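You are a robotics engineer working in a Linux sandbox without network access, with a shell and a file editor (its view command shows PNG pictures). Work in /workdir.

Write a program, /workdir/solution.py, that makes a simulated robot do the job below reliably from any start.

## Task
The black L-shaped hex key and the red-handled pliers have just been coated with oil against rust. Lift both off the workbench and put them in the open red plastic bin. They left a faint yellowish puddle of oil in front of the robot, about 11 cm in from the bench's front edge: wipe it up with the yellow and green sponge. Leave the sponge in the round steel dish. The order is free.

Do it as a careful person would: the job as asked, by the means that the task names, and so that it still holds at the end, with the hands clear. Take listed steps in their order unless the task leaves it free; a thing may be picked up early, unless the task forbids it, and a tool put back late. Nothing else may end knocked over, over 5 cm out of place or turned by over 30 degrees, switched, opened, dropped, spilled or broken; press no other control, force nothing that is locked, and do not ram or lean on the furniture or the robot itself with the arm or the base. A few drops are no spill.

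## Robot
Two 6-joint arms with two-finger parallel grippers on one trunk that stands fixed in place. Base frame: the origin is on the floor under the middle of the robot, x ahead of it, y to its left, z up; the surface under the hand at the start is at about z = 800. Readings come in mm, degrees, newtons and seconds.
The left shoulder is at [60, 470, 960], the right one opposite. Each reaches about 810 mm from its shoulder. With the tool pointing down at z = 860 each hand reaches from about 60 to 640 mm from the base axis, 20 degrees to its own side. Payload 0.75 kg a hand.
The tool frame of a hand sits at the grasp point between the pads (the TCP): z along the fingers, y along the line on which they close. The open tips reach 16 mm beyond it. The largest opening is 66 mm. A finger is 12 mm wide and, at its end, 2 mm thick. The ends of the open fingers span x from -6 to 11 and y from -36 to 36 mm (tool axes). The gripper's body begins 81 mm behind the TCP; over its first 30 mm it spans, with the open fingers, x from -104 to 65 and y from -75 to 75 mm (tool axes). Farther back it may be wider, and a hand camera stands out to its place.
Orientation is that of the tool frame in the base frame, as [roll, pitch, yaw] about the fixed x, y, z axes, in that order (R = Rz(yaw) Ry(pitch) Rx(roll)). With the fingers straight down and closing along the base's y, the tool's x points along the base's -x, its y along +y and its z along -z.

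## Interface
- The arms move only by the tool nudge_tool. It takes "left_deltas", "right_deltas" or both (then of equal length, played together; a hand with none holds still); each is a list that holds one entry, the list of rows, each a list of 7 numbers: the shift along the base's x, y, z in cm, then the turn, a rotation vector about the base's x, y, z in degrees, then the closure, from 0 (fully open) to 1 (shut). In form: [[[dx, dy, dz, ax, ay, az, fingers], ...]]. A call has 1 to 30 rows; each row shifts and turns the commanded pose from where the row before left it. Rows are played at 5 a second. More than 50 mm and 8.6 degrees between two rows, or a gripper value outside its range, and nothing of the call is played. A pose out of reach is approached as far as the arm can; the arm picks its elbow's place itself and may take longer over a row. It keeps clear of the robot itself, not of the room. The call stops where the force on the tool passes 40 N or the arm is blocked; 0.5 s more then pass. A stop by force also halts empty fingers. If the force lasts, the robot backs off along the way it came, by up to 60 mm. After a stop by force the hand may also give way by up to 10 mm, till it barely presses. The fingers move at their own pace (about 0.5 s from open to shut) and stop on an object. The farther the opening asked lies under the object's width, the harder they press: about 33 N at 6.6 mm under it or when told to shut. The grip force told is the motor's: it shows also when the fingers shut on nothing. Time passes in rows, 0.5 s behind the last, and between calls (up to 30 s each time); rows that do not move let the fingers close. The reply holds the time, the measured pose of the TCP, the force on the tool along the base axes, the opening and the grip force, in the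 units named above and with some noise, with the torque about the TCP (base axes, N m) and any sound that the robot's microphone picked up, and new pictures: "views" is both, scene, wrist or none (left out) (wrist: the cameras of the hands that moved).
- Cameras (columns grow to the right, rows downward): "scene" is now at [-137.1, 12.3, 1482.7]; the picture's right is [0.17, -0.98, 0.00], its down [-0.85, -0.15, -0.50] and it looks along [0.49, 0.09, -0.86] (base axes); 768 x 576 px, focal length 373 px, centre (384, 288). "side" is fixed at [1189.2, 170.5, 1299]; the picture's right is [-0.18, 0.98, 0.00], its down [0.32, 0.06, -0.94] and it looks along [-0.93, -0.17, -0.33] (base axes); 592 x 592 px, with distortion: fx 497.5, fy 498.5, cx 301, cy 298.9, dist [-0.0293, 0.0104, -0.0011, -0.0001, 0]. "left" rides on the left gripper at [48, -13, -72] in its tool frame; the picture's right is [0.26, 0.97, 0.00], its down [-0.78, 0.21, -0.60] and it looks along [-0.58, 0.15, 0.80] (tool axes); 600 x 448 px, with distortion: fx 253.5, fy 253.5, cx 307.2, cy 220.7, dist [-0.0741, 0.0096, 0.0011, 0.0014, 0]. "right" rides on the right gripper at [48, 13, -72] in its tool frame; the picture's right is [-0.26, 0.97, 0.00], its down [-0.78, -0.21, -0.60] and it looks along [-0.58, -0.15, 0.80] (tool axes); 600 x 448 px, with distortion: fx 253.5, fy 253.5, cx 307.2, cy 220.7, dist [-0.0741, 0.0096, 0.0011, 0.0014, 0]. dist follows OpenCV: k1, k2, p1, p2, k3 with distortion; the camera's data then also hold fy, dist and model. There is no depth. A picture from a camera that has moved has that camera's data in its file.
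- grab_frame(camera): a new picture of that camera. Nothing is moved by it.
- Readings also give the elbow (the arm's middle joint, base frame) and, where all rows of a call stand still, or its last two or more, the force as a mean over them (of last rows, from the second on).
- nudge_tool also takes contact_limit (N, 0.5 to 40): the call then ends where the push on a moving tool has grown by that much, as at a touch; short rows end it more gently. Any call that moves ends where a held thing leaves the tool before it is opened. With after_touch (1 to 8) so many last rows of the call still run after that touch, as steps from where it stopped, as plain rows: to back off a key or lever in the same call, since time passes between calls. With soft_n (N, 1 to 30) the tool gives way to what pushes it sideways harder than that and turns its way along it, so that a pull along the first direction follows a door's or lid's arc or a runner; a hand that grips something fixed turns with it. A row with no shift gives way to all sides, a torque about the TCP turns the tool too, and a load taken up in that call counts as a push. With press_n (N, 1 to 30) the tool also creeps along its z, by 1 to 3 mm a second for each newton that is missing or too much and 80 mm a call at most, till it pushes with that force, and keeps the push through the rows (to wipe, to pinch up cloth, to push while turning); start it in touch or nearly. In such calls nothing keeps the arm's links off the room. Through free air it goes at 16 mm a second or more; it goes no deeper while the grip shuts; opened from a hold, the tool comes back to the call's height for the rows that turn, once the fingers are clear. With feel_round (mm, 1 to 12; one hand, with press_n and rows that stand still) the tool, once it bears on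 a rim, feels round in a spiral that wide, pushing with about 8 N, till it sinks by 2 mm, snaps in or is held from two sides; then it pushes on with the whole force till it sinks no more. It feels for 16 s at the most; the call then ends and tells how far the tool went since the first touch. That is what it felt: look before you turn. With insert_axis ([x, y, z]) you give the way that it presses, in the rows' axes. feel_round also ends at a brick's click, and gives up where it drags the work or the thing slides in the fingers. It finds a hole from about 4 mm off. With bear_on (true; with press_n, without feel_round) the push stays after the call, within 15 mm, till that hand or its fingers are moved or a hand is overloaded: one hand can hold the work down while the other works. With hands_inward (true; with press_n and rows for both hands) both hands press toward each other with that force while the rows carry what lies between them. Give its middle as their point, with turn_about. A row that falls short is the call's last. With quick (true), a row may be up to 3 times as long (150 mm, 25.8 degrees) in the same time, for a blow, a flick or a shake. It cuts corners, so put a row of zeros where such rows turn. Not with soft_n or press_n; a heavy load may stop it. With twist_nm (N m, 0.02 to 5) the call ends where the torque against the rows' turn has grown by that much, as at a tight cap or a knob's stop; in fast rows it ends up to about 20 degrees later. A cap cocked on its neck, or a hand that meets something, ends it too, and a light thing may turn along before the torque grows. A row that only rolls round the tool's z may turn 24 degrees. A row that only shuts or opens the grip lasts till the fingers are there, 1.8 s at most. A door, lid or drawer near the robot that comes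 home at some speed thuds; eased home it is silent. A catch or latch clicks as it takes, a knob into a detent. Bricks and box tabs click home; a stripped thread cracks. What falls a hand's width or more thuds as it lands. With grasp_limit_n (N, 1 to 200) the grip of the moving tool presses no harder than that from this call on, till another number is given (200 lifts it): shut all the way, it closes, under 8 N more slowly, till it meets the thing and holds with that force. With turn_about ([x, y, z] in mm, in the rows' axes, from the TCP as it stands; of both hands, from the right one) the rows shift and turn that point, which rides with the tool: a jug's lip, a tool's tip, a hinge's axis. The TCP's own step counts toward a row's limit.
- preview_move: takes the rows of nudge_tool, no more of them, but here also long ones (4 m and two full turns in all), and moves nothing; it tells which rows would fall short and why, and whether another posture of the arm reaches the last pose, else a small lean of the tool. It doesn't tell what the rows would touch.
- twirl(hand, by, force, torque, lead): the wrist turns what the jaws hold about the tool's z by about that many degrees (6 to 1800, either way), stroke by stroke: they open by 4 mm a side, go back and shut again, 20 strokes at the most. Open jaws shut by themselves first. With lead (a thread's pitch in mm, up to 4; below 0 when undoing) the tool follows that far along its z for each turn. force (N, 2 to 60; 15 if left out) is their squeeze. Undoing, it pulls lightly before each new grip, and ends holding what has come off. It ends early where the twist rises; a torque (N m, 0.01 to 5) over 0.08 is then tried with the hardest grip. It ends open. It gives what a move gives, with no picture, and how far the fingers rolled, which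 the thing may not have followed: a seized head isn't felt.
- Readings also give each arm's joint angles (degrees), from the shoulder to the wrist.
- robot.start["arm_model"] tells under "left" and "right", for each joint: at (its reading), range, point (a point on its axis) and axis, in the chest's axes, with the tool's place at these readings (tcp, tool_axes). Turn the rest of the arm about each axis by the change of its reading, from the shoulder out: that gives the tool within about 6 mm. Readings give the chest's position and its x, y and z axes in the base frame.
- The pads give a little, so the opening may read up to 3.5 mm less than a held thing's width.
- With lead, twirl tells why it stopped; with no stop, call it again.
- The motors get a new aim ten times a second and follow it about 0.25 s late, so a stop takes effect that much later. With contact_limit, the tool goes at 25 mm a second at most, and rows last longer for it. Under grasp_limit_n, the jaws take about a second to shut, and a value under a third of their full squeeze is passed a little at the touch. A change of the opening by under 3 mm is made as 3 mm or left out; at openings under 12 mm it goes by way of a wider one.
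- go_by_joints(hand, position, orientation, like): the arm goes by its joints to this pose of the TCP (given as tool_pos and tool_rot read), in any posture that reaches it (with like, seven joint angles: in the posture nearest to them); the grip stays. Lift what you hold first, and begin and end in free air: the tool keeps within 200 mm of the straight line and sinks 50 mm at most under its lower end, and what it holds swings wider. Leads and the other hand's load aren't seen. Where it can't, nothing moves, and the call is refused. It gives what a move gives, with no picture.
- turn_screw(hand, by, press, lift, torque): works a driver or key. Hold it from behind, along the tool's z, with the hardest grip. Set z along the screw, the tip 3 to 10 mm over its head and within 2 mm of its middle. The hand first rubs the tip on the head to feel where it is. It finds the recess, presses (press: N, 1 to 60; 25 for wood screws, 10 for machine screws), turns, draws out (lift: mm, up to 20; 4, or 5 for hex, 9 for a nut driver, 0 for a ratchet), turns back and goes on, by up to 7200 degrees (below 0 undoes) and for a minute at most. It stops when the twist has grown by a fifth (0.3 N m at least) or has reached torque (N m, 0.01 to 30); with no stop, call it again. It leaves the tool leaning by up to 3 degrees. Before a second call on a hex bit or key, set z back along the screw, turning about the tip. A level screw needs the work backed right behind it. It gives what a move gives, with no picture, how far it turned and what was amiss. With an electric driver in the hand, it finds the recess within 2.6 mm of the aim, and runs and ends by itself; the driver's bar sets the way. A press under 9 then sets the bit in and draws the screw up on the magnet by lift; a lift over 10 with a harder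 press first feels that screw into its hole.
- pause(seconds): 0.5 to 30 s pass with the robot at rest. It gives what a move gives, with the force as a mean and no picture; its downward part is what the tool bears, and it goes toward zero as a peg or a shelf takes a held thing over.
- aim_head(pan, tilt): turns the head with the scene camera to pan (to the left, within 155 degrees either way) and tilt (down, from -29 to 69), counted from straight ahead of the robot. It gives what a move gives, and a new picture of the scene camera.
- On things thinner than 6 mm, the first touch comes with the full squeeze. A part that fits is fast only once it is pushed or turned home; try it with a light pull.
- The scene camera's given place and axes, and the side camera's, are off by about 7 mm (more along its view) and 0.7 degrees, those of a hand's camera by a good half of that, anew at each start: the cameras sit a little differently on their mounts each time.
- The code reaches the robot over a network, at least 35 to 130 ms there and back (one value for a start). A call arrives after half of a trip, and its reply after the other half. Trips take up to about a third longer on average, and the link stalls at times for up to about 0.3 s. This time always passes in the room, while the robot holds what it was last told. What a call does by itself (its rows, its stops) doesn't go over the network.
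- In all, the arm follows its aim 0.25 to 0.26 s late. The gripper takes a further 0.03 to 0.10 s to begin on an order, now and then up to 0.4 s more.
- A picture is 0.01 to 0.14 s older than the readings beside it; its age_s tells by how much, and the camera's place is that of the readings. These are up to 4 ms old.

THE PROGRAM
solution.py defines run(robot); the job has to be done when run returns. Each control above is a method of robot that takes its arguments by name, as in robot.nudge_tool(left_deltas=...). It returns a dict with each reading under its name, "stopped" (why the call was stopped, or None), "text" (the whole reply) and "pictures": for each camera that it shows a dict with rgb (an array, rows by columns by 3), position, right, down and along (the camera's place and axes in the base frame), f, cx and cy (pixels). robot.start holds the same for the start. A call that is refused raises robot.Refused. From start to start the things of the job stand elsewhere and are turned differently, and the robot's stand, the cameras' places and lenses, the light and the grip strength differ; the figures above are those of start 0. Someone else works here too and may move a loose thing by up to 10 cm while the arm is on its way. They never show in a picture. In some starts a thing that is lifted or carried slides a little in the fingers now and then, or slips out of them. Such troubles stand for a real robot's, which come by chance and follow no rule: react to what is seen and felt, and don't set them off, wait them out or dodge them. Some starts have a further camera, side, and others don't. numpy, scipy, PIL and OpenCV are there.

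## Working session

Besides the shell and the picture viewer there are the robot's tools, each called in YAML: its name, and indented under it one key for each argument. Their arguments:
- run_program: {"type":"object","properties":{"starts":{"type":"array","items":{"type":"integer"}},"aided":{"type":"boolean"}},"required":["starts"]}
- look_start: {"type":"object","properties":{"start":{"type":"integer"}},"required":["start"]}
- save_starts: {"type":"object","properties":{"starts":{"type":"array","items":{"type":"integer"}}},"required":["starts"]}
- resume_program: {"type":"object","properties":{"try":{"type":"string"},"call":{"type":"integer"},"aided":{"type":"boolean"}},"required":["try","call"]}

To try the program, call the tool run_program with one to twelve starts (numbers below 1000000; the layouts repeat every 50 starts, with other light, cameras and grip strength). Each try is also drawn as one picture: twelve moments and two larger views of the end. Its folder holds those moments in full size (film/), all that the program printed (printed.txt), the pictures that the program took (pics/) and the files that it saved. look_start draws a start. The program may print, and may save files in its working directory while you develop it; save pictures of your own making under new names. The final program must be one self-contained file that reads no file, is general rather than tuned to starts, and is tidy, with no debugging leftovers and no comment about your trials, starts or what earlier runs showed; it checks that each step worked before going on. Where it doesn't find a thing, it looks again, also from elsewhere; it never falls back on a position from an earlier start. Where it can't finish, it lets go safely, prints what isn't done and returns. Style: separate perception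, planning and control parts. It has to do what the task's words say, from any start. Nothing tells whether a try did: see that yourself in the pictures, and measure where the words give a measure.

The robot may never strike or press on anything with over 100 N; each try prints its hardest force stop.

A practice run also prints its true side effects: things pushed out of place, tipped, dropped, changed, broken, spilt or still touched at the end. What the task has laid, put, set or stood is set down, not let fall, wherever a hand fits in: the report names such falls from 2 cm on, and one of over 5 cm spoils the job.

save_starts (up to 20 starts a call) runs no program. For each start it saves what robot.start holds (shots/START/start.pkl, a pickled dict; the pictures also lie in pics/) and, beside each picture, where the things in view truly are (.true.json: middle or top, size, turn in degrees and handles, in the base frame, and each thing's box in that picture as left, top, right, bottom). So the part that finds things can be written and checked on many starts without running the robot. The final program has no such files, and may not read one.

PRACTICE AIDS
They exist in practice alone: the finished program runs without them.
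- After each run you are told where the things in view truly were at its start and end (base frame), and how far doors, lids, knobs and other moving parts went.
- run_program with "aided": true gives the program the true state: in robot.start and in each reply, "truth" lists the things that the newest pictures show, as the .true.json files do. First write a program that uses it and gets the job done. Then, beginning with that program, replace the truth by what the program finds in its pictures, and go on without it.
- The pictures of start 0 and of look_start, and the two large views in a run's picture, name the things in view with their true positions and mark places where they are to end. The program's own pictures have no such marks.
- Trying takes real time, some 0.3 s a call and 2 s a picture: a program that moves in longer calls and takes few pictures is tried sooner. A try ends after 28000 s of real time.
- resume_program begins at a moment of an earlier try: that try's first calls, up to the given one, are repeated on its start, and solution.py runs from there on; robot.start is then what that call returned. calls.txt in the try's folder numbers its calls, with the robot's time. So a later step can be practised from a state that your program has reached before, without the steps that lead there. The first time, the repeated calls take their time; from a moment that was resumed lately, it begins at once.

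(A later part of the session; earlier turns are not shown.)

```bash
cd /workdir && cat src/c_planning.py src/z_dev.py; cat tools/rv.py; ls runs runs/006_start2
```

```text
# ======================================================================================
# Planning
# ======================================================================================

class Terrain:
    """The heights over the bench that a hand and its load have to clear."""

    def __init__(self, bench, clutter, things):
        self.bench, self.heights, self.wider = bench, clutter.copy(), {}
        for thing in things:
            low, high = (GROUND.index(thing.xy + way * thing.kind.radius).astype(int) for way in (-1, 1))
            window = tuple(slice(max(a, 0), b + 1) for a, b in zip(low, high))
            self.heights[window] += thing.heights(GROUND.points[window])

    @staticmethod
    def _under(image, points, places):
        stride = (GROUND.shape[1], 1)
        cells = np.round(GROUND.index(places)).astype(int) @ stride
        return image.take(cells[:, None] + np.round(points[:, :2] / GROUND.step).astype(int) @ stride, mode="clip")

    def lowest(self, points, places, margin):
        """How low the fingertips can go at each place, with these points about them staying clear."""
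        if margin not in self.wider:
            heights = cv2.dilate(self.heights, disc(margin / GROUND.step))
            self.wider[margin] = heights + (heights > 25) * np.float32(margin / 2)
        return BENCH + (self._under(self.wider[margin], points, places) - points[:, 2].astype(np.float32)).max(1)

    def bears(self, points, places):
        return self._under(self.bench, points, places).all(1)


@dataclass(frozen=True)
class Handling:
    """How a kind of thing may be held."""
    spots: tuple       # point, direction of the part that is held, cost
    openings: tuple    # opening on the way in, cost
    rolls: tuple
    width: float       # of the part that is held
    squeeze: float     # opening that is asked for
    depth: float       # of the fingertips over the thing's underside


HANDLING = {
    KEY: Handling((((42, 0), 0, 0), ((28, 0), 0, 0.6), ((58, 0), 0, 0.6), ((75, 0), 0, 2.5),
                   ((0, 22), np.pi / 2, 4)), ((38, 0), (24, 1.5)), (0, -8, 8, -16, 16), 8, 0, 0),
    PLIERS: Handling((((-14, 0), 0, 0),), ((66, 0), (56, 2)), (0, -4, 4), 44, 0, 0),
    SPONGE: Handling((((0, 0), 0, 0), ((-12, 0), 0, 1), ((12, 0), 0, 1)), ((66, 0),), (0,), 60, 38, 13),
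}


@dataclass(frozen=True)
class Grip:
    """A way to hold a thing, in the thing's frame."""
    kind: Kind
    side: int
    point: tuple
    turn: float
    lean: float        # about the line on which the fingers close
    roll: float
    opening: float

    def pose(self, thing):
        """The hand's pose that holds the thing so while it lies flat."""
        yaw = thing.yaw + self.turn
        corner = 5 * abs(np.sin(self.lean)) + self.opening / 2 * abs(np.sin(self.roll))
        height = thing.floor + max(HANDLING[self.kind].depth, corner)
        return np.r_[thing.world(self.point), BENCH + height, yaw, spin(yaw) @ (self.roll, self.lean)]

    def in_hand(self, local, height):
        """Points of the held thing in tool axes, measured from between the fingertips."""
        thing = Thing(self.kind, 0, 0, 0, self.side)
        pose = self.pose(thing)
        return (at_height(thing.world(local), height) - pose[:3]) @ orientation(pose)

    @cached_property
    def load(self):
        return np.vstack([self.in_hand(footprint(self.kind), height) for height in (0, self.kind.height)])

    def points(self, arm, loaded):
        if not loaded:
            return hand_points(arm.sign, self.opening)
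        return np.vstack([self.load, hand_points(arm.sign, self.release)])

    @property
    def release(self):
        return min(HANDLING[self.kind].width + 14, MAX_OPENING)

    def thing_at(self, pose):
        """Where the held thing lies if the hand lets go in this pose."""
        origin, ahead = self.in_hand([(0, 0), (1, 0)], 0) @ orientation(pose).T + pose[:3]
        return Thing(self.kind, *origin[:2], np.arctan2(*(ahead - origin)[1::-1]), self.side)


@dataclass(frozen=True)
class Plan:
    cost: float = np.inf
    pose: np.ndarray = None
    arm: Arm = None
    grip: Grip = None

    def __bool__(self):
        return bool(np.isfinite(self.cost))


def cheapest(plans):
    return min(plans, key=lambda plan: plan.cost, default=Plan())


def best_place(costs, pose, places, arm, grip):
    best = np.argmin(costs)
    return Plan(costs[best], np.r_[places[best], pose[2:]], arm, grip)


def strain(arm, pose, places):
    """The cost of stretching the arm and rolling the wrist to take this pose at each place."""
    wrist = arm.wrist(at_height(places, pose[2] - BENCH), orientation(pose))
    stretch = np.linalg.norm(wrist, axis=1)
    roll = np.abs(wrap(pose[3] - np.arctan2(wrist[:, 1], wrist[:, 0])))
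    cost = 3 * ramp(stretch, REACH - 35, REACH) ** 2 + ramp(roll, 110 * DEG, WRIST_ROLL)
    return np.where((stretch <= REACH) & (stretch > 200) & (roll <= WRIST_ROLL), cost, np.inf)


def effort(arm, pose, places, points, terrain):
    """Strain, and the cost of coming close to other things."""
    cost, points = strain(arm, pose, places), points @ orientation(pose).T
    open_places = np.flatnonzero(np.isfinite(cost))
    for margin, price in ((24, 0.5), (14, 1.5), (8, 4), (4, np.inf)):
        if len(open_places):
            open_places = open_places[terrain.lowest(points, places[open_places], margin) > pose[2] + 1.5]
            cost[open_places] += price
    return cost


def grips(kind, side):
    """The ways to hold a thing, each with the cost of its awkwardness."""
    handling = HANDLING[kind]
    for (point, direction, off), (opening, narrow), half, lean, roll in product(
            handling.spots, handling.openings, (0, np.pi), range(-32, 33, 8), handling.rolls):
        cost = off + narrow + (lean / 18) ** 2 + 4 * (roll / max(*handling.rolls, 1)) ** 2
        yield cost, Grip(kind, side, point, direction + half, lean * DEG, roll * DEG, opening)


def plan_picks(arm, thing, terrain, count):
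    """The best few ways, all unlike each other, for this arm to take the thing."""
    best = {}
    for cost, grip in grips(thing.kind, thing.side):
        pose = grip.pose(thing)
        cost += effort(arm, pose, pose[None, :2], grip.points(arm, False), terrain)[0]
        manner = (grip.turn, grip.lean)
        best[manner] = cheapest([best.get(manner, Plan()), Plan(cost, pose, arm, grip)])
    return sorted(filter(None, best.values()), key=lambda plan: plan.cost)[:count]


def plan_drop(arm, grip, box, terrain):
    """Where in the bin to let go of a tool, as near to the floor as the hand can get."""
    places = box.world(Grid((0, 0), (48, 36), 6).points.reshape(-1, 2))
    hand, plans = grip.points(arm, True), []
    hand = hand[hand[:, 2] > -160]
    for turn, lean, roll in product(range(0, 360, 15), (0, -10, 10, -20, 20), (0, -8, 8)):
        yaw = box.yaw + turn * DEG
        pose = np.r_[box.xy, BENCH + BIN_HEIGHT, yaw, spin(yaw) @ (roll * DEG, lean * DEG)]
        tool = orientation(pose)
        load, points = grip.load @ tool.T, hand @ tool.T
        cost = strain(arm, pose, places) + (lean / 20) ** 2 + (roll / 8) ** 2
        fit = np.isfinite(cost)
        fit[fit] = terrain.lowest(load, places[fit], 8) < BENCH + 55
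        if fit.any():
            levels = np.array([terrain.lowest(points, places[fit], margin) for margin in (4, 8, 14)])
            falls = levels + load[:, 2].mean() - grip.kind.height / 2 - BENCH - BIN_FLOOR
            cost = cost[fit] + (0.15, 0.1, 0.05) @ np.clip(falls, 8, 90) + np.where(falls[0] < 40, 0, np.inf)
            plans.append(best_place(cost, at_level(pose, levels[0, cost.argmin()]), places[fit], arm, grip))
    return cheapest(plans)


def plan_rest(arm, grip, terrain, near, receiver=None):
    """A free place on the bench to set a thing down, where the receiving arm can take it well."""
    shifts = Grid((380, 0), (160, 400), 20).points.reshape(-1, 2)
    takers = [(cost, way) for cost, way in grips(grip.kind, grip.side) if cost < 1 and receiver]
    plans = []
    for yaw in np.arange(0, 2 * np.pi, 15 * DEG):
        thing = Thing(grip.kind, 0, 0, yaw, grip.side)
        pose = grip.pose(thing)
        places = shifts + pose[:2]
        cost = effort(arm, pose, places, grip.points(arm, True), terrain) + np.linalg.norm(places - near, axis=1) / 300
        cost[~terrain.bears(1.3 * grip.load @ orientation(pose).T, places)] = np.inf
        fit = np.isfinite(cost)
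        if fit.any() and receiver:
            cost[fit] += np.min([extra + effort(receiver, way.pose(thing), shifts[fit] + way.pose(thing)[:2],
                                                way.points(receiver, False), terrain) for extra, way in takers], axis=0)
        plans.append(best_place(cost, pose, places, arm, grip))
    return cheapest(plans)


def plan_delivery(arm, grip, box, terrain, near):
    """Into the bin or, if this arm can't do that well, to where the other arm can take over."""
    drop = plan_drop(arm, grip, box, terrain)
    if np.linalg.norm(box.xy - arm.shoulder[:2]) < np.linalg.norm(box.xy - arm.other.shoulder[:2]):
        return drop
    relay = plan_rest(arm, grip, terrain, near, arm.other)
    return cheapest([drop, replace(relay, cost=relay.cost + 16)])


def plan_stowing(tool, box, terrain):
    """The way to take a tool that gets it into the bin best."""
    return cheapest(replace(pick, cost=pick.cost + plan_delivery(arm, pick.grip, box, terrain, tool.xy).cost)
                    for arm in (LEFT, RIGHT) for pick in plan_picks(arm, tool, terrain, 5))


def plan_dish(arm, grip, dish, terrain):
    plans = []
    for yaw in np.arange(0, 2 * np.pi, 15 * DEG):
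        pose = grip.pose(Thing(SPONGE, dish.x, dish.y, yaw, floor=DISH_FLOOR))
        points = hand_points(arm.sign, grip.release)
        plans.append(Plan(effort(arm, pose, pose[None, :2], points, terrain)[0], pose, arm, grip))
    return cheapest(plans)


def plan_wipe(arm, grip, oil, terrain):
    """Broadside strokes to and fro over the oily points; the plan's pose is the row of their ends."""
    plans, step = [], 8.0
    for yaw in np.arange(0, 2 * np.pi, 15 * DEG):
        sponge = Thing(SPONGE, *oil.mean(0), yaw)
        pose, local = grip.pose(sponge), sponge.local(oil)
        (left, near), (right, far) = local.min(0), local.max(0)
        inset = min(25, (right - left) / 2)
        ends, costs, rubbed = [], [], np.zeros(len(oil))
        for lane in span(left + inset, right - inset, 40):
            stops = np.array([(lane, y) for y in span(near - 25, far + 25, step)])
            places = sponge.world(stops + grip.point)
            cost = effort(arm, pose, places, grip.points(arm, True), terrain)
            cost[~terrain.bears(0.6 * grip.load @ orientation(pose).T, places)] = np.inf
            runs = np.split(np.arange(len(stops)), np.flatnonzero(np.diff(cost < 5)) + 1)
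            run = max(runs, key=lambda r: len(r) * (cost[r[0]] < 5))
            if cost[run[0]] < 5 and len(run) > 3:
                ends.append([np.r_[places[i], pose[2:]] for i in (run[0], run[-1])])
                costs.append(cost[run].mean())
                rubbed += step * (to_rectangle(local[:, None] - stops[run], SPONGE_HALF) < -5).sum(1)
        if ends:
            plans.append(Plan(np.mean(costs) + 60 * (1 - ramp(rubbed, 0, 30).mean()), np.array(ends), arm, grip))
    return cheapest(plans)


def plan_sponging(sponge, oil, dish, terrain):
    """The way to take the sponge that serves best for the wiping, if any is due, and for the dish."""
    plans = []
    for arm in (LEFT, RIGHT):
        for pick in plan_picks(arm, sponge, terrain, 18):
            cost = pick.cost + plan_dish(arm, pick.grip, dish, terrain).cost
            if oil is not None and np.isfinite(cost):
                cost += plan_wipe(arm, pick.grip, oil, terrain).cost
            plans.append(replace(pick, cost=cost))
    return cheapest(plans)


def search_spots(box):
    """Places to look at from close by: in the bin, behind it, and then all over the bench."""
    by_bin = [box.xy, box.xy * (1 + 170 / np.linalg.norm(box.xy))] if box else []
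    return by_bin + list(np.array([(500, 100), (480, -130), (330, -100), (500, -380), (300, -380), (330, 520)], float))


def plan_viewpoint(spot):
    """The nearer arm, and a pose from which its camera looks down on the spot."""
    arm = LEFT if spot[1] > 0 else RIGHT
    outward = (spot - arm.shoulder[:2]) / np.linalg.norm(spot - arm.shoulder[:2])
    return arm, np.r_[spot - 50 * outward, BENCH + 190, np.arctan2(outward[1], outward[0]), 0, 0]


def plan_route(arm, start, goal, points, terrain, least):
    """Up, across at a level that clears everything on the way, and to over the goal."""
    start, goal = arm.unwound(start), arm.unwound(goal)
    count = int(max(np.linalg.norm(goal[:2] - start[:2]) / 25, np.abs(goal[3:] - start[3:]).max() / (10 * DEG))) + 2
    line, level = np.linspace(start, goal, count), least
    for _ in range(2):
        route = [arm.within_reach(at_level(pose, level)) for pose in line]
        level = max(least, 22 + max(terrain.lowest(points @ orientation(p).T, p[None, :2], 24)[0] for p in route))
    levels = np.maximum(level, np.linspace(start[2], level, count))
    return [arm.within_reach(at_level(pose, z)) for pose, z in zip(line, levels)]


# ---------------------------------------------------------------- development only
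import time as _time, traceback as _tb, builtins as _b
np.set_printoptions(precision=1, suppress=True, linewidth=220)
_out = open("log.txt", "w")
def _log(*a): _b.print(*a, file=_out, flush=True)
def print(*a): _b.print(f"[#{_n[0]}]", *a); _log("!!", *a)
def _fp(p): return f"{np.asarray(p)[:3]} {np.asarray(p)[3:] / DEG}"
def _ft(t): return "None" if t is None else f"{t.kind.name}({t.x:.1f},{t.y:.1f},{t.yaw / DEG:.1f},{t.side} m{t.match:.2f} v{t.visible:.2f})"
def _fg(g): return f"{g.kind.name} at {g.point} turn {g.turn / DEG:.0f} lean {g.lean / DEG:.0f} roll {g.roll / DEG:.0f} open {g.opening}"
def _wrap(owner, name, after):
    inner = getattr(owner, name) if not isinstance(owner, dict) else owner[name]
    def outer(*a, **k):
        t = _time.process_time()
        r = inner(*a, **k)
        after(r, _time.process_time() - t, *a, **k)
        return r
    owner.__setitem__(name, outer) if isinstance(owner, dict) else setattr(owner, name, outer)
def _before(owner, name, before):
    inner = getattr(owner, name)
    def outer(*a, **k):
        before(*a, **k)
        return inner(*a, **k)
    setattr(owner, name, outer)
_n = [0]
def _call(r, dt, link, control, **k):
    _n[0] += 1
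    h = "left" if "left_deltas" in k else "right"
    extra = {a: b for a, b in k.items() if "deltas" not in a}
    if control == "nudge_tool":
        rows = np.array(k[h + "_deltas"][0])
        _log(f"    #{_n[0]} t{r['t']:.0f} {h} {len(rows)} rows {rows[:, :3].sum(0) * 10} {extra or ''} -> w {r[h + '_width']} g {r[h + '_gripper_force']} F {r[h + '_ft_force']}", ("STOP " + r["stopped"][:110]) if r["stopped"] else "",
              "".join(" | " + l for l in r["text"].splitlines() if "sound" in l.lower() or "hear" in l.lower()))
    if "truth" in r and r.get("pictures"):
        _log("      truth", "; ".join(f"{t['name'][-6:]} {np.array(t['centre'])} y{t.get('yaw')} t{t.get('tilt')}" for t in r["truth"] if t["name"] in ("hex key", "pliers", "sponge", "parts bin", "steel parts dish")))
_wrap(Link, "call", _call)
_wrap(Link, "head_picture", lambda r, dt, link: _n.__setitem__(0, _n[0] + 1))
_wrap(Hand, "follow", lambda r, dt, h, poses, *a, **k: _log(f"      goal {_fp(h.arm.unwound(poses[-1]))} err {_fp(h.pose - h.arm.unwound(poses[-1]))}"))
_ok = [None]
_wrap(globals(), "register", lambda r, *a: _ok.__setitem__(0, r))
_wrap(Hand, "look", lambda r, dt, h, ref: _log(f"  look {h.arm.name} ok={_ok[0]} shift {h.shift} twist {Rotation.from_matrix(h.twist).as_rotvec(degrees=True)} pose {_fp(h.pose)} offs {h.camera_offsets[-1:]}"))
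_wrap(Worker, "survey", lambda r, dt, j: _log(f"  survey #{_n[0]} moved={r}", " ".join(_ft(t) for t in j.things.values()) if r else ""))
_wrap(globals(), "track", lambda r, dt, v, t, *a: _log(f"  track {_ft(t)} -> {_ft(r)}"))
_wrap(globals(), "shows_in_bin", lambda r, dt, v, k, b: _log(f"  in bin {k.name} {r} {_ft(find_flat(v, PLIERS_HEAD if k is PLIERS else k, b.xy, 90, BIN_FLOOR + 2))}"))
_wrap(globals(), "find_puddle", lambda r, dt, *a: _log(f"  puddle {OIL.points[r[0]].mean(0)} area {r[0].sum() * 4} strength {r[1]:.3f}"))
_wrap(globals(), "oil_left", lambda r, dt, film, p, s: _log(f"  oil left {r.sum() * 4} mm2; film max {film[p].max():.3f} mean {film[p].mean():.3f} of {s:.3f}"))
_k = [0]
def _film(r, dt, *a):
    _k[0] += 1
    im = cv2.cvtColor(np.clip(r[0] / 0.08 * 255, 0, 255).astype(np.uint8), cv2.COLOR_GRAY2BGR); im[~r[1]] = (90, 0, 0)
    cv2.imwrite(f"oil{_k[0]}.png", im[::-1, ::-1])
_wrap(globals(), "oil_film", _film)
_wrap(globals(), "map_ground", lambda r, *a: cv2.imwrite("ground.png", np.dstack([r[0] * 80, r[1], r[1]])[::-1, ::-1]))
_before(Worker, "take", lambda w, plan: _log(f"TAKE {plan.arm.name} {_fg(plan.grip)} cost {plan.cost:.1f} {_fp(plan.pose)}"))
_before(Worker, "set_down", lambda w, plan, *a: _log(f"PUT {plan.arm.name} {plan.grip.kind.name} cost {plan.cost:.1f} {_fp(plan.pose)}"))
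_before(Worker, "wipe", lambda w, plan: _log(f"WIPE {plan.arm.name} cost {plan.cost:.1f} {_fp(plan.pose[0, 0])} {plan.pose[..., :2].round().tolist()}"))
_before(Worker, "search", lambda w, kind: _log(f"SEARCH {kind.name}"))
_run = run
def run(robot):
    try:
        _run(robot)
    except Exception:
        print(_tb.format_exc())
import json,cv2,numpy as np
def pic(run,name):
    j=json.load(open(f'/workdir/runs/{run}/pics/{name}.json')); j['rgb']=cv2.imread(f'/workdir/runs/{run}/pics/{name}.png')[...,::-1].copy(); return j
runs:
003_start0
004_start0
005_start0
006_start1
006_start10
006_start11
006_start2
006_start3
006_start4

runs/006_start2:
calls.txt
film
film.png
ground.png
log.txt
oil1.png
pics
printed.txt
solution.py
```

```bash
cd /workdir && grep -v "truth" runs/006_start2/log.txt | awk '/TAKE right sponge|TAKE left sponge/{p=1} p' | cut -c1-230 | head -90
```

```text
TAKE right sponge at (0, 0) turn 0 lean 0 roll 0 open 66 cost 0.0 [ 376.3 -255.9  813. ] [36.7  0.   0. ]
    #191 t360 right 7 rows [ 114.4  126.5 -167.7]  -> w 66.0 g 0.0 F [-10.3, -9.1, -1.3]  
      goal [ 376.3 -255.9  913. ] [36.7  0.   0. ] err [-2.9 -3.2 -2.2] [-0.2 -0.5  0.7]
  survey #192 moved=False 
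    #193 t362 right 1 rows [0. 0. 0.] {'views': 'wrist'} -> w 66.0 g 0.1 F [-8.9, -7.8, -0.4]  
  look right ok=True shift [12.  10.6 -1.2] twist [ 4.5  2.3 -1.4] pose [ 373.1 -261.8  912.8] [35.3 -1.1  1.7] offs [array([ 7. ,  1.7, -8.2])]
  track sponge(376.3,-255.9,36.7,1 m0.82 v1.00) -> sponge(377.8,-257.2,36.7,1 m0.82 v1.00)
    #194 t364 right 4 rows [  4.2   4.4 -40.6]  -> w 66.0 g 0.1 F [2.8, 1.4, 4.9]  
      goal [ 377.8 -257.2  872. ] [36.7  0.   0. ] err [3.  3.  4.6] [ 0.5  0.5 -0.4]
    #195 t364 right 1 rows [0. 0. 0.] {'views': 'wrist'} -> w 66.0 g 0.0 F [3.3, 2.2, 6.1]  
  look right ok=True shift [12.9  9.9 -0.7] twist [ 4.2  2.1 -1.8] pose [ 381.4 -254.9  876.6] [36.8  0.2 -0.6] offs [array([ 7. ,  1.7, -8.2])]
  track sponge(377.8,-257.2,36.7,1 m0.82 v1.00) -> sponge(377.8,-257.1,36.8,1 m0.82 v1.00)
    #196 t366 right 3 rows [ -3.5  -2.2 -22. ] {'contact_limit': 15} -> w 66.0 g 0.1 F [2.7, 1.8, 5.9]  
      goal [ 377.8 -257.1  854.6] [36.8  0.   0. ] err [-0.   0.2  1. ] [ 0.1  0.1 -0.1]
    #197 t367 right 2 rows [ 0.  -0.2 -9.4] {'contact_limit': 15} -> w 66.0 g 0.1 F [2.1, 0.7, 4.4]  
      goal [ 377.8 -257.1  846.3] [36.8  0.   0. ] err [-1.1 -0.1 -0.6] [-0.2 -0.1  0.3]
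    #198 t368 right 1 rows [ 1.   0.1 -5.6] {'contact_limit': 15} -> w 66.0 g 0.1 F [2.2, 1.7, 6.2]  
      goal [ 377.8 -257.1  840. ] [36.8  0.   0. ] err [0.4 0.4 0.3] [-0.1 -0.1  0. ]
    #199 t370 right 6 rows [ -0.5  -0.4 -27.2] {'contact_limit': 10} -> w 66.0 g 0.1 F [2.5, 1.6, 7.2]  
      goal [ 377.8 -257.1  813. ] [36.8  0.   0. ] err [-0.1 -0.3  1. ] [ 0.   0.2 -0.4]
    #200 t372 right 5 rows [0. 0. 0.]  -> w 38.6 g 6.7 F [2.3, 1.4, 2.4] STOP stopped in row 3 (right hand): the held thing left the tool; the commanded pose is now the measured one 
    #201 t373 right 4 rows [ 0.   0.  30.4]  -> w 39.3 g 6.6 F [1.6, 0.9, 2.2] STOP stopped in row 1 (right hand): the held thing left the tool; the commanded pose is now the measured one 
      goal [ 377.8 -257.7  844. ] [36.8  0.1 -0.4] err [  0.2  -0.1 -30.2] [-0.  -0.1 -0.1]
!! Looking again: the right arm was stopped: stopped in row 1 (right hand): the held thing left the tool; the commanded pose is now the measured one.
WIPE right cost 0.0 [ 472.  -108.6  813. ] [135.   0.   0.] [[[472.0, -109.0], [368.0, -213.0]], [[453.0, -89.0], [348.0, -194.0]], [[433.0, -70.0], [329.0, -174.0]]]
    #202 t375 right 4 rows [ 0.   0.  60.2]  -> w 38.9 g 5.6 F [-1.1, -0.7, -9.8]  
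      goal [ 378.  -257.8  874. ] [36.8  0.  -0.5] err [ -2.3  -1.9 -10. ] [ 0.  -0.9  0.9]
    #203 t379 right 20 rows [ 90.1 151.   -6.2]  -> w 39.1 g 6.3 F [-17.6, -17.3, -2.3]  
      goal [ 472.  -108.6  858. ] [135.   0.   0.] err [3.3 0.2 7.8] [-0.8  0.8  2.5]
  survey #204 moved=False 
    #205 t381 right 1 rows [0. 0. 0.] {'views': 'wrist'} -> w 39.1 g 5.3 F [-15.1, -16.0, -2.3]  
  look right ok=True shift [9.6 8.9 1.7] twist [ 4.1  2.7 -0.6] pose [ 472.  -108.3  868.3] [135.8   0.7   2.9] offs [array([ 7. ,  1.7, -8.2])]
    #206 t383 right 4 rows [ -0.8  -0.2 -30.2]  -> w 39.1 g 5.4 F [4.4, 2.8, 5.9]  
      goal [ 472.  -108.6  838.3] [135.   0.   0.] err [0.4 1.1 4.3] [ 0.3  0.3 -0.1]
    #207 t384 right 1 rows [-0.4 -1.  -4.6] {'contact_limit': 15} -> w 39.1 g 5.2 F [3.6, 3.4, 5.5]  
      goal [ 472.  -108.6  838. ] [135.   0.   0.] err [0.2 0.5 0.1] [ 0.3  0.3 -0.1]
    #208 t386 right 6 rows [ -0.2  -0.4 -27.1] {'contact_limit': 10} -> w 39.3 g 6.7 F [-2.0, -3.2, 7.0]  
      goal [ 472.  -108.6  811. ] [135.   0.   0.] err [1.  0.1 4.2] [-0.2  0.1 -0.4]
    #209 t391 right 21 rows [-0.9 -0.1  0. ] {'press_n': 4, 'insert_axis': [0, 0, -1]} -> w 39.8 g 7.3 F [-18.6, -18.4, 9.0]  
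      goal [ 472.  -108.6  815.2] [135.   0.   0.] err [-1.7 -3.6 -7.1] [-0.2 -0.5  0.4]
    #210 t396 right 22 rows [-17.7  22.7   0. ] {'press_n': 4, 'insert_axis': [0, 0, -1]} -> w 39.3 g 8.6 F [-16.6, -17.2, 8.5]  
      goal [452.7 -89.3 808.1] [135.   0.   0.] err [-2.5  1.5 -2.6] [-0.   0.2 -0.2]
    #211 t402 right 22 rows [-16.7  17.9  -0. ] {'press_n': 4, 'insert_axis': [0, 0, -1]} -> w 39.1 g 7.7 F [-11.4, -10.8, 9.8]  
      goal [433.4 -70.  805.5] [135.   0.   0.] err [-0.2  0.8 -2.3] [ 0.3 -0.1  0.1]
    #212 t405 right 21 rows [ 0.2 -0.8  0. ] {'press_n': 4, 'insert_axis': [0, 0, -1]} -> w 40.5 g 6.9 F [9.6, 10.8, 2.8] STOP stopped in row 15 (right hand): the force on the tool passed its limit at 40 N (the readings are from a
      goal [433.4 -70.  803.2] [135.   0.   0.] err [-78.9 -82.   -1.5] [-0.2 -0.4  0.6]
!! Looking again: the right arm was stopped: stopped in row 15 (right hand): the force on the tool passed its limit at 40 N (the readings are from after the stop); the commanded pose is now the measured one.
WIPE right cost 0.0 [ 472.  -108.6  813. ] [135.   0.   0.] [[[472.0, -109.0], [368.0, -213.0]], [[453.0, -89.0], [348.0, -194.0]], [[433.0, -70.0], [329.0, -174.0]]]
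    #213 t407 right 4 rows [ 0.   0.  72.3]  -> w 39.1 g 6.8 F [-0.8, -0.9, -8.1]  
      goal [ 354.5 -152.   874. ] [134.8  -0.4   0.6] err [ -3.7  -5.2 -12. ] [ 0.1 -1.1  0.6]
    #214 t409 right 7 rows [120.8  48.1  -4. ]  -> w 39.1 g 7.6 F [-15.7, -15.9, -1.7]  
      goal [ 472.  -108.6  858. ] [135.   0.   0.] err [-0.   3.5 11.5] [-0.2  1.2 -0.7]
  survey #215 moved=False 
    #216 t411 right 1 rows [0. 0. 0.] {'views': 'wrist'} -> w 39.1 g 7.1 F [-16.2, -14.3, -1.3]  
  look right ok=True shift [8.8 7.9 1.1] twist [ 4.1  2.6 -0.9] pose [ 472.  -105.4  869.3] [134.5   1.2  -0.8] offs [array([ 7. ,  1.7, -8.2])]
    #217 t413 right 4 rows [  0.2  -2.9 -30. ]  -> w 39.1 g 7.0 F [2.8, 3.7, 6.1]  
      goal [ 472.  -108.6  839.3] [135.   0.   0.] err [1.7 2.2 4.8] [ 0.4  0.4 -0.3]
    #218 t414 right 1 rows [-1.6 -2.1 -6.1] {'contact_limit': 15} -> w 39.1 g 7.5 F [4.4, 3.2, 5.5]  
      goal [ 472.  -108.6  838. ] [135.   0.   0.] err [ 1.2  0.1 -0.5] [ 0.1 -0.1 -0.3]
    #219 t415 right 6 rows [ -1.1  -0.1 -26.5] {'contact_limit': 10} -> w 39.1 g 7.4 F [0.4, 0.5, 5.7]  
      goal [ 472.  -108.6  811. ] [135.   0.   0.] err [-0.8 -1.   0.2] [ 0.2 -0.   0. ]
    #220 t417 right 21 rows [ 0.8  1.  -0. ] {'press_n': 4, 'insert_axis': [0, 0, -1]} -> w 40.5 g 7.1 F [-13.2, -12.6, 2.3] STOP stopped in row 7 (right hand): the held thing left the tool; the commanded pose is now the measured 
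      goal [ 472.  -108.6  811.2] [135.   0.   0.] err [-35.  -33.8  -5.5] [-0.5  1.4 -1.2]
!! Looking again: the right arm was stopped: stopped in row 7 (right hand): the held thing left the tool; the commanded pose is now the measured one.
WIPE right cost 0.0 [ 472.  -108.6  813. ] [135.   0.   0.] [[[472.0, -109.0], [368.0, -213.0]], [[453.0, -89.0], [348.0, -194.0]], [[433.0, -70.0], [329.0, -174.0]]]
    #221 t419 right 4 rows [ 0.   0.  68.3]  -> w 39.1 g 7.0 F [-2.8, -2.2, -8.4]  
      goal [ 437.  -142.4  874. ] [134.5   1.4  -1.2] err [ -1.8  -1.8 -18.8] [ 0.  -1.6  1.5]
    #222 t420 right 3 rows [36.7 35.4  2.8]  -> w 39.1 g 7.6 F [-16.1, -16.1, -2.9]  
      goal [ 472.  -108.6  858. ] [135.   0.   0.] err [ 2.4  2.3 17.2] [-0.2  1.6 -1.6]
  survey #223 moved=False 
    #224 t422 right 1 rows [0. 0. 0.] {'views': 'wrist'} -> w 39.1 g 7.3 F [-13.7, -14.4, -1.2]  
  look right ok=True shift [9.5 8.5 1. ] twist [ 3.9  2.8 -0.6] pose [ 475.4 -105.   875. ] [135.2   1.4  -1.4] offs [array([ 7. ,  1.7, -8.2])]
    #225 t424 right 4 rows [ -3.   -3.2 -30. ]  -> w 39.1 g 7.4 F [3.5, 2.8, 5.6]  
      goal [ 472.  -108.6  845. ] [135.   0.   0.] err [1.  2.2 4.4] [0.4 0.4 0. ]
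    #226 t425 right 2 rows [-1. -2. -8.] {'contact_limit': 15} -> w 39.1 g 7.2 F [2.7, 4.7, 5.5]  
      goal [ 472.  -108.6  841.4] [135.   0.   0.] err [0.5 0.2 0.1] [ 0.1  0.  -0. ]
    #227 t426 right 1 rows [-0.5 -0.1 -3.5] {'contact_limit': 15} -> w 39.1 g 6.9 F [3.7, 3.1, 5.8]  
      goal [ 472.  -108.6  838. ] [135.   0.   0.] err [ 0.  -0.4 -0.5] [-0.  -0.1  0.1]
    #228 t428 right 6 rows [ -0.    0.4 -26.5] {'contact_limit': 10} -> w 39.1 g 7.1 F [4.0, 3.0, 5.4]  
      goal [ 472.  -108.6  811. ] [135.   0.   0.] err [ 0.3 -0.   0.5] [-0.  0. -0.]
    #229 t430 right 21 rows [-0.3  0.1 -0. ] {'press_n': 4, 'insert_axis': [0, 0, -1]} -> w 40.9 g 6.9 F [-11.9, -10.9, 2.0] STOP stopped in row 8 (right hand): the held thing left the tool; the commanded pose is now the measured 
      goal [ 472.  -108.6  811.5] [135.   0.   0.] err [-49.6 -47.8  -5.9] [-0.2  1.4 -1.7]
!! Looking again: the right arm was stopped: stopped in row 8 (right hand): the held thing left the tool; the commanded pose is now the measured one.
WIPE right cost 0.0 [ 472.  -108.6  813. ] [135.   0.   0.] [[[472.0, -109.0], [368.0, -213.0]], [[453.0, -89.0], [348.0, -194.0]], [[433.0, -70.0], [329.0, -174.0]]]
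    #230 t432 right 4 rows [ 0.   0.  68.4]  -> w 39.8 g 7.0 F [-2.9, -2.0, -8.6]  
      goal [ 422.4 -156.4  874. ] [134.8   1.4  -1.7] err [ -1.3  -0.  -17.9] [ 0.2 -1.5  1.9]
    #231 t433 right 3 rows [50.9 47.8  1.9]  -> w 39.8 g 6.7 F [-15.4, -15.6, -2.9]  
      goal [ 472.  -108.6  858. ] [135.   0.   0.] err [ 2.1  0.6 14.6] [-0.   1.2 -1.6]
  survey #232 moved=False 
    #233 t435 right 1 rows [0. 0. 0.] {'views': 'wrist'} -> w 39.8 g 7.4 F [-15.6, -14.3, -1.8]  
```

View /workdir/runs/006_start2/film.png

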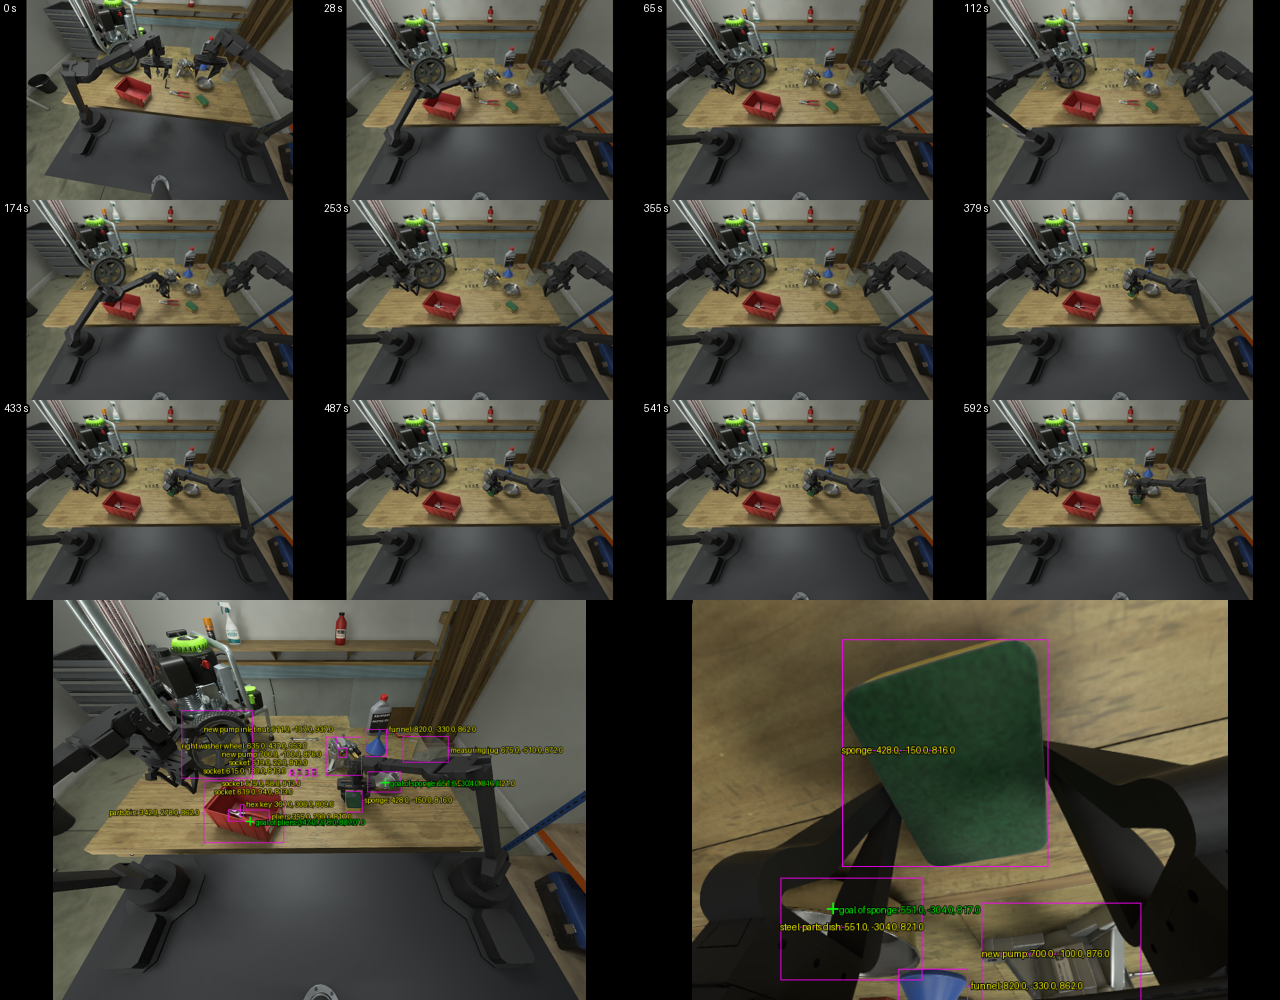

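```bash
cd /workdir && grep -v "^    #\|^      goal\|truth" runs/006_start2/log.txt | awk '/TAKE right sponge|TAKE left sponge/{exit} 1' | cut -c1-210 | head -120
```

```text
  survey #4 moved=True bin(353.6,281.5,251.4,1 m0.90 v1.00) sponge(376.3,-255.9,36.7,1 m0.82 v1.00) dish(564.0,-295.0,26.8,1 m0.82 v1.00) pliers(427.2,-59.4,88.2,1 m0.49 v1.00) hex key(482.6,46.5,-0.1,-1 m0.65 
TAKE left hex key at (42, 0) turn 0 lean -16 roll -8 open 38 cost 8.2 [524.6  46.5 804. ] [ -0.1  -8.  -16. ]
  survey #7 moved=True bin(354.2,282.5,71.8,1 m0.91 v0.89) sponge(376.3,-255.9,36.7,1 m0.82 v1.00) dish(564.0,-295.0,26.8,1 m0.82 v1.00) pliers(427.2,-59.4,88.2,1 m0.49 v1.00) hex key(482.6,46.5,-0.1,-1 m0.65 v
!! Looking again: something on the bench has moved.
TAKE left hex key at (42, 0) turn 0 lean -16 roll -8 open 38 cost 8.4 [524.6  46.5 804. ] [ -0.1  -8.  -16. ]
  survey #9 moved=False 
  look left ok=True shift [10.  -1.7  1.4] twist [-0.6 -2.9  1.1] pose [533.9  42.6 905. ] [  0.9  -8.6 -19.6] offs [array([4.3, 1. , 2. ])]
  track hex key(482.6,46.5,-0.1,-1 m0.65 v1.00) -> hex key(490.6,46.5,0.0,-1 m0.76 v0.78)
  look left ok=True shift [10.6 -1.9  1.1] twist [-0.5 -2.8  1.1] pose [535.4  45.5 853.6] [ -0.1  -8.5 -16.2] offs [array([4.3, 1. , 2. ])]
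  track hex key(490.6,46.5,0.0,-1 m0.76 v0.78) -> hex key(486.5,45.4,0.6,-1 m0.67 v0.92)
PUT left hex key cost 5.9 [339.  274.8 825. ] [371.8   7.8   1.6]
  survey #22 moved=True bin(353.6,280.9,251.4,1 m0.89 v0.85) sponge(376.3,-255.9,36.7,1 m0.82 v1.00) dish(564.0,-295.0,26.8,1 m0.82 v1.00) pliers(427.2,-59.4,88.2,1 m0.49 v1.00)
!! Looking again: something on the bench has moved.
PUT left hex key cost 5.7 [369.  326.4 814.9] [371.4   9.8  -8.2]
  survey #24 moved=False 
  look left ok=True shift [13.4 -2.4 -0.9] twist [ 0.1 -3.2  0.6] pose [368.6 328.4 972.2] [10.9 10.6 -7.9] offs [array([4.3, 1. , 2. ])]
  look left ok=True shift [12.9 -2.9 -1.1] twist [ 0.2 -3.2  0.5] pose [367.  326.6 964. ] [11.2 10.7 -6.9] offs [array([4.3, 1. , 2. ])]
  in bin hex key False hex key(323.1,313.8,12.8,-1 m0.35 v0.80)
SEARCH hex key
  survey #37 moved=False 
  look left ok=True shift [13.5 -1.4 -2.4] twist [ 0.1 -3.2  1.3] pose [310.3 309.9 994.3] [-32.2  -0.9  -0.9] offs [array([4. , 0.9, 2.2])]
  in bin hex key False hex key(322.7,313.9,13.0,-1 m0.29 v1.00)
  look left ok=True shift [11.7  1.1 -2.6] twist [ 1.7 -3.1  1.2] pose [433.5 399.  986.6] [-11.    1.8   0.7] offs [array([4.3, 0.9, 2. ])]
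  look left ok=True shift [11.8 -1.8 -3. ] twist [-0.1 -3.2  1.7] pose [464.4 130.6 987.7] [-39.2  -1.7   0.1] offs [array([4.3, 1. , 2.3])]
  look right ok=True shift [11.1  8.5  0.2] twist [4.7 2.5 0.4] pose [ 451.3 -154.9  985.5] [39.3  4.4  2.7] offs [array([ 6.8,  1.7, -7.9])]
  look right ok=True shift [ 8.6  7.5 -0.3] twist [ 3.6  3.7 -0.3] pose [ 300.  -138.8  982.7] [53.7 -2.   2.1] offs [array([ 6.7,  1.9, -8. ])]
  look right ok=True shift [15.  11.9 -3. ] twist [ 5.3  0.4 -0.1] pose [ 453.8 -385.9  998.9] [11.7  1.7 -4.7] offs [array([ 7.3,  1.5, -8.2])]
  look right ok=True shift [14.1 14.8 -3.6] twist [ 5.2  1.3 -0.1] pose [ 257.5 -394.2  993. ] [20.7  0.1  0.2] offs [array([ 6.9,  2. , -7.8])]
  look left ok=True shift [10.8  4.5 -2. ] twist [ 2.7 -2.4  1.4] pose [277.1 517.5 995.4] [10.   3.  -0.2] offs [array([3.8, 1. , 2.1])]
!! Looking again: the hex key can't be found.
SEARCH hex key
  survey #58 moved=False 
  look left ok=True shift [13.6 -0.9 -2.4] twist [ 0.1 -3.2  1.3] pose [314.5 302.7 993.5] [-33.   -2.8  -1.4] offs [array([3.8, 1. , 2.1])]
  in bin hex key False hex key(322.7,314.2,13.0,-1 m0.31 v1.00)
  look left ok=True shift [11.8  1.2 -2.7] twist [ 1.8 -3.1  1.3] pose [434.  395.6 985.3] [-11.5   1.3   0.8] offs [array([3.8, 1. , 2.1])]
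  look left ok=True shift [11.8 -1.9 -3.2] twist [-0.1 -3.2  1.7] pose [464.1 130.8 987. ] [-39.1  -1.6  -0.1] offs [array([3.8, 1. , 2.1])]
  look right ok=True shift [10.8  8.5 -1.5] twist [4.6 2.7 0.4] pose [ 438.4 -170.   986.5] [39.4 -1.1  1.8] offs [array([ 7. ,  1.7, -8.2])]
  look right ok=True shift [ 8.   7.5 -1.1] twist [ 3.6  3.6 -0.2] pose [ 299.  -139.3  983.3] [53.9 -2.3  1.9] offs [array([ 7. ,  1.7, -8.2])]
  look right ok=True shift [15.3 12.1 -3.1] twist [ 5.3  0.4 -0. ] pose [ 452.9 -385.8 1001.4] [12.1  2.1 -4.7] offs [array([ 7. ,  1.7, -8.2])]
  look right ok=True shift [14.2 14.6 -3.5] twist [ 5.2  1.3 -0.1] pose [ 258.3 -394.   990.6] [20.2  0.1  0.2] offs [array([ 7. ,  1.7, -8.2])]
  look left ok=True shift [10.7  4.7 -2.2] twist [ 2.7 -2.4  1.3] pose [277.4 518.  996.5] [ 9.8  3.1 -0.1] offs [array([3.8, 1. , 2.1])]
!! Looking again: the hex key can't be found.
TAKE left pliers at (-14, 0) turn 0 lean 32 roll 0 open 66 cost 13.7 [426.8 -73.4 802.6] [ 88.2 -32.    1. ]
  survey #80 moved=True bin(354.3,283.8,72.4,1 m0.90 v0.66) sponge(376.3,-255.9,36.7,1 m0.82 v1.00) dish(564.0,-295.0,26.8,1 m0.82 v1.00) pliers(427.2,-59.4,88.2,1 m0.49 v1.00)
!! Looking again: something on the bench has moved.
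TAKE left pliers at (-14, 0) turn 180 lean -32 roll 0 open 66 cost 13.9 [426.8 -73.4 802.6] [268.2 -32.    1. ]
  survey #83 moved=False 
  look left ok=True shift [11.3 -1.9 -1.6] twist [-0.5 -2.2  2.6] pose [427.1 -82.4 900.7] [-90.6 -32.8   2.3] offs [array([3.8, 1. , 2.1])]
  track pliers(427.2,-59.4,88.2,1 m0.49 v1.00) -> pliers(431.4,-60.6,86.3,1 m0.85 v0.99)
  look left ok=True shift [ 9.8 -1.1 -1. ] twist [-0.2 -2.6  2.7] pose [426.7 -73.9 857.2] [-94.3 -31.8   1.5] offs [array([3.8, 1. , 2.1])]
  track pliers(431.4,-60.6,86.3,1 m0.85 v0.99) -> pliers(430.0,-61.7,86.9,1 m0.84 v1.00)
!! Looking again: the left hand met something on its way down.
TAKE left pliers at (-14, 0) turn 180 lean -32 roll 0 open 66 cost 14.4 [429.3 -75.7 802.6] [266.9 -32.    1.7]
  survey #91 moved=False 
  look left ok=True shift [10.4 -1.7 -1.6] twist [-0.6 -2.3  2.6] pose [430.7 -76.6 907.9] [-93.1 -32.4   1.7] offs [array([3.8, 1. , 2.1])]
  track pliers(430.0,-61.7,86.9,1 m0.84 v1.00) -> pliers(430.9,-60.7,86.5,1 m0.86 v1.00)
  look left ok=True shift [10.1 -1.  -1. ] twist [-0.3 -2.5  2.6] pose [429.4 -74.3 875.2] [-94.1 -33.2   0.6] offs [array([3.8, 1. , 2.1])]
  track pliers(430.9,-60.7,86.5,1 m0.86 v1.00) -> pliers(430.5,-61.1,86.6,1 m0.84 v1.00)
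PUT left pliers cost 10.1 [354.3 283.8 840.2] [72.4  9.5 -3. ]
  survey #107 moved=True bin(353.8,281.2,251.6,1 m0.90 v0.94) sponge(376.3,-255.9,36.7,1 m0.82 v1.00) dish(564.0,-295.0,26.8,1 m0.82 v1.00)
!! Looking again: something on the bench has moved.
PUT left pliers cost 10.1 [357.6 292.6 840.2] [251.6  -9.5   3.2]
  survey #110 moved=False 
  look left ok=True shift [10.9 -3.3 -2.1] twist [ 0.9 -3.2  2. ] pose [ 357.3  295.  1012.5] [-108.2   -6.1    5.8] offs [array([3.8, 1. , 2.1])]
  look left ok=True shift [10.1 -1.4 -1.8] twist [ 0.8 -3.2  1.8] pose [356.  294.1 962.8] [-108.7   -9.     5. ] offs [array([3.8, 1. , 2.1])]
  in bin pliers True pliers(362.8,308.2,70.2,1 m0.83 v0.55)
SEARCH hex key
  survey #123 moved=False 
  look left ok=True shift [13.8 -1.3 -2.3] twist [ 0.1 -3.2  1.3] pose [313.5 310.6 998. ] [-32.6  -1.4  -1.4] offs [array([3.8, 1. , 2.1])]
  in bin hex key False hex key(323.4,314.8,11.8,-1 m0.29 v1.00)
  look left ok=True shift [11.4  1.  -2.8] twist [ 1.7 -3.2  1.2] pose [434. 397. 984.] [-11.4   1.8   0.4] offs [array([3.8, 1. , 2.1])]
  look left ok=True shift [11.9 -1.8 -2.9] twist [-0.1 -3.2  1.7] pose [463.8 131.6 991.8] [-39.2  -2.1  -0.1] offs [array([3.8, 1. , 2.1])]
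  look right ok=True shift [10.8  8.4 -1.6] twist [4.6 2.8 0.4] pose [ 437.3 -169.3  987.9] [39.3 -0.8  1.5] offs [array([ 7. ,  1.7, -8.2])]
  look right ok=True shift [ 8.   7.2 -1. ] twist [ 3.7  3.6 -0.2] pose [ 299.5 -138.6  982.8] [53.6 -2.1  1.8] offs [array([ 7. ,  1.7, -8.2])]
  look right ok=True shift [15.4 11.9 -2.9] twist [ 5.3  0.4 -0. ] pose [ 454.8 -384.7 1001.5] [11.9  2.2 -4.5] offs [array([ 7. ,  1.7, -8.2])]
  look right ok=True shift [14.2 14.9 -3.6] twist [ 5.2  1.2 -0.1] pose [ 256.4 -395.4  990.7] [20.5  0.2  0.3] offs [array([ 7. ,  1.7, -8.2])]
  look left ok=True shift [10.9  4.6 -1.9] twist [ 2.7 -2.4  1.3] pose [277.  516.8 996.7] [9.8 3.  0. ] offs [array([3.8, 1. , 2.1])]
!! Looking again: the hex key can't be found.
SEARCH hex key
  survey #145 moved=False 
  look left ok=True shift [13.7 -1.3 -2.4] twist [ 0.2 -3.2  1.4] pose [316.2 300.5 994.1] [-32.8  -2.8  -0.9] offs [array([3.8, 1. , 2.1])]
  in bin hex key False hex key(245.5,339.2,256.3,-1 m0.37 v0.30)
  look left ok=True shift [11.6  0.9 -2.9] twist [ 1.7 -3.1  1.2] pose [433.8 397.3 984.6] [-11.6   1.8   0.3] offs [array([3.8, 1. , 2.1])]
  look left ok=True shift [11.8 -1.7 -2.9] twist [-0.1 -3.2  1.7] pose [463.5 131.9 990.4] [-39.2  -2.1  -0.2] offs [array([3.8, 1. , 2.1])]
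  look right ok=True shift [10.8  8.7 -1.4] twist [4.6 2.7 0.4] pose [ 438.2 -169.6  987.9] [39.9 -0.8  1.7] offs [array([ 7. ,  1.7, -8.2])]
  look right ok=True shift [ 8.1  7.4 -1.1] twist [ 3.6  3.6 -0.2] pose [ 299.5 -139.2  982.4] [53.6 -2.1  1.7] offs [array([ 7. ,  1.7, -8.2])]
  look right ok=True shift [15.2 12.2 -3. ] twist [ 5.3  0.4 -0. ] pose [ 456.  -385.5  999.8] [11.7  2.  -4.6] offs [array([ 7. ,  1.7, -8.2])]
  look right ok=True shift [14.1 14.7 -3.5] twist [ 5.2  1.3 -0. ] pose [ 255.7 -394.   993.3] [20.4  0.2  0.5] offs [array([ 7. ,  1.7, -8.2])]
  look left ok=True shift [10.9  4.8 -1.7] twist [ 2.7 -2.3  1.3] pose [278.1 518.5 996.4] [ 9.9  2.8 -0.1] offs [array([3.8, 1. , 2.1])]
!! Looking again: the hex key can't be found.
SEARCH hex key
  survey #167 moved=False 
  look left ok=True shift [13.4 -1.2 -2.4] twist [ 0.2 -3.2  1.3] pose [315.7 302.7 993.7] [-32.9  -2.5  -1. ] offs [array([3.8, 1. , 2.1])]
  in bin hex key False hex key(322.9,314.4,12.3,-1 m0.30 v1.00)
  look left ok=True shift [11.8  1.2 -2.7] twist [ 1.7 -3.1  1.2] pose [434.1 396.1 985.9] [-11.3   1.3   0.2] offs [array([3.8, 1. , 2.1])]
  look left ok=True shift [11.8 -1.5 -3. ] twist [-0.1 -3.2  1.7] pose [464.4 132.2 986.5] [-39.1  -1.5   0. ] offs [array([3.8, 1. , 2.1])]
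  look right ok=True shift [10.9  8.6 -1.5] twist [4.6 2.8 0.4] pose [ 438.4 -170.2  986.6] [39.5 -1.1  1.6] offs [array([ 7. ,  1.7, -8.2])]
  look right ok=True shift [ 8.1  7.3 -1. ] twist [ 3.7  3.6 -0.2] pose [ 299.6 -140.   983.5] [53.7 -2.1  1.8] offs [array([ 7. ,  1.7, -8.2])]
  look right ok=True shift [15.5 12.2 -3.1] twist [ 5.3  0.4 -0.1] pose [ 453.7 -384.9  999.4] [11.7  2.1 -4.5] offs [array([ 7. ,  1.7, -8.2])]
  look right ok=True shift [13.8 14.8 -3.7] twist [ 5.2  1.2 -0.1] pose [ 257.8 -394.1  992.3] [20.5  0.2  0.2] offs [array([ 7. ,  1.7, -8.2])]
  look left ok=True shift [10.7  4.5 -2. ] twist [ 2.7 -2.4  1.3] pose [278.5 518.3 995.3] [9.9 3.  0. ] offs [array([3.8, 1. , 2.1])]
!! Looking again: the hex key can't be found.
  survey #188 moved=False 
  puddle [ 402.5 -143.7] area 5748 strength 0.101
```

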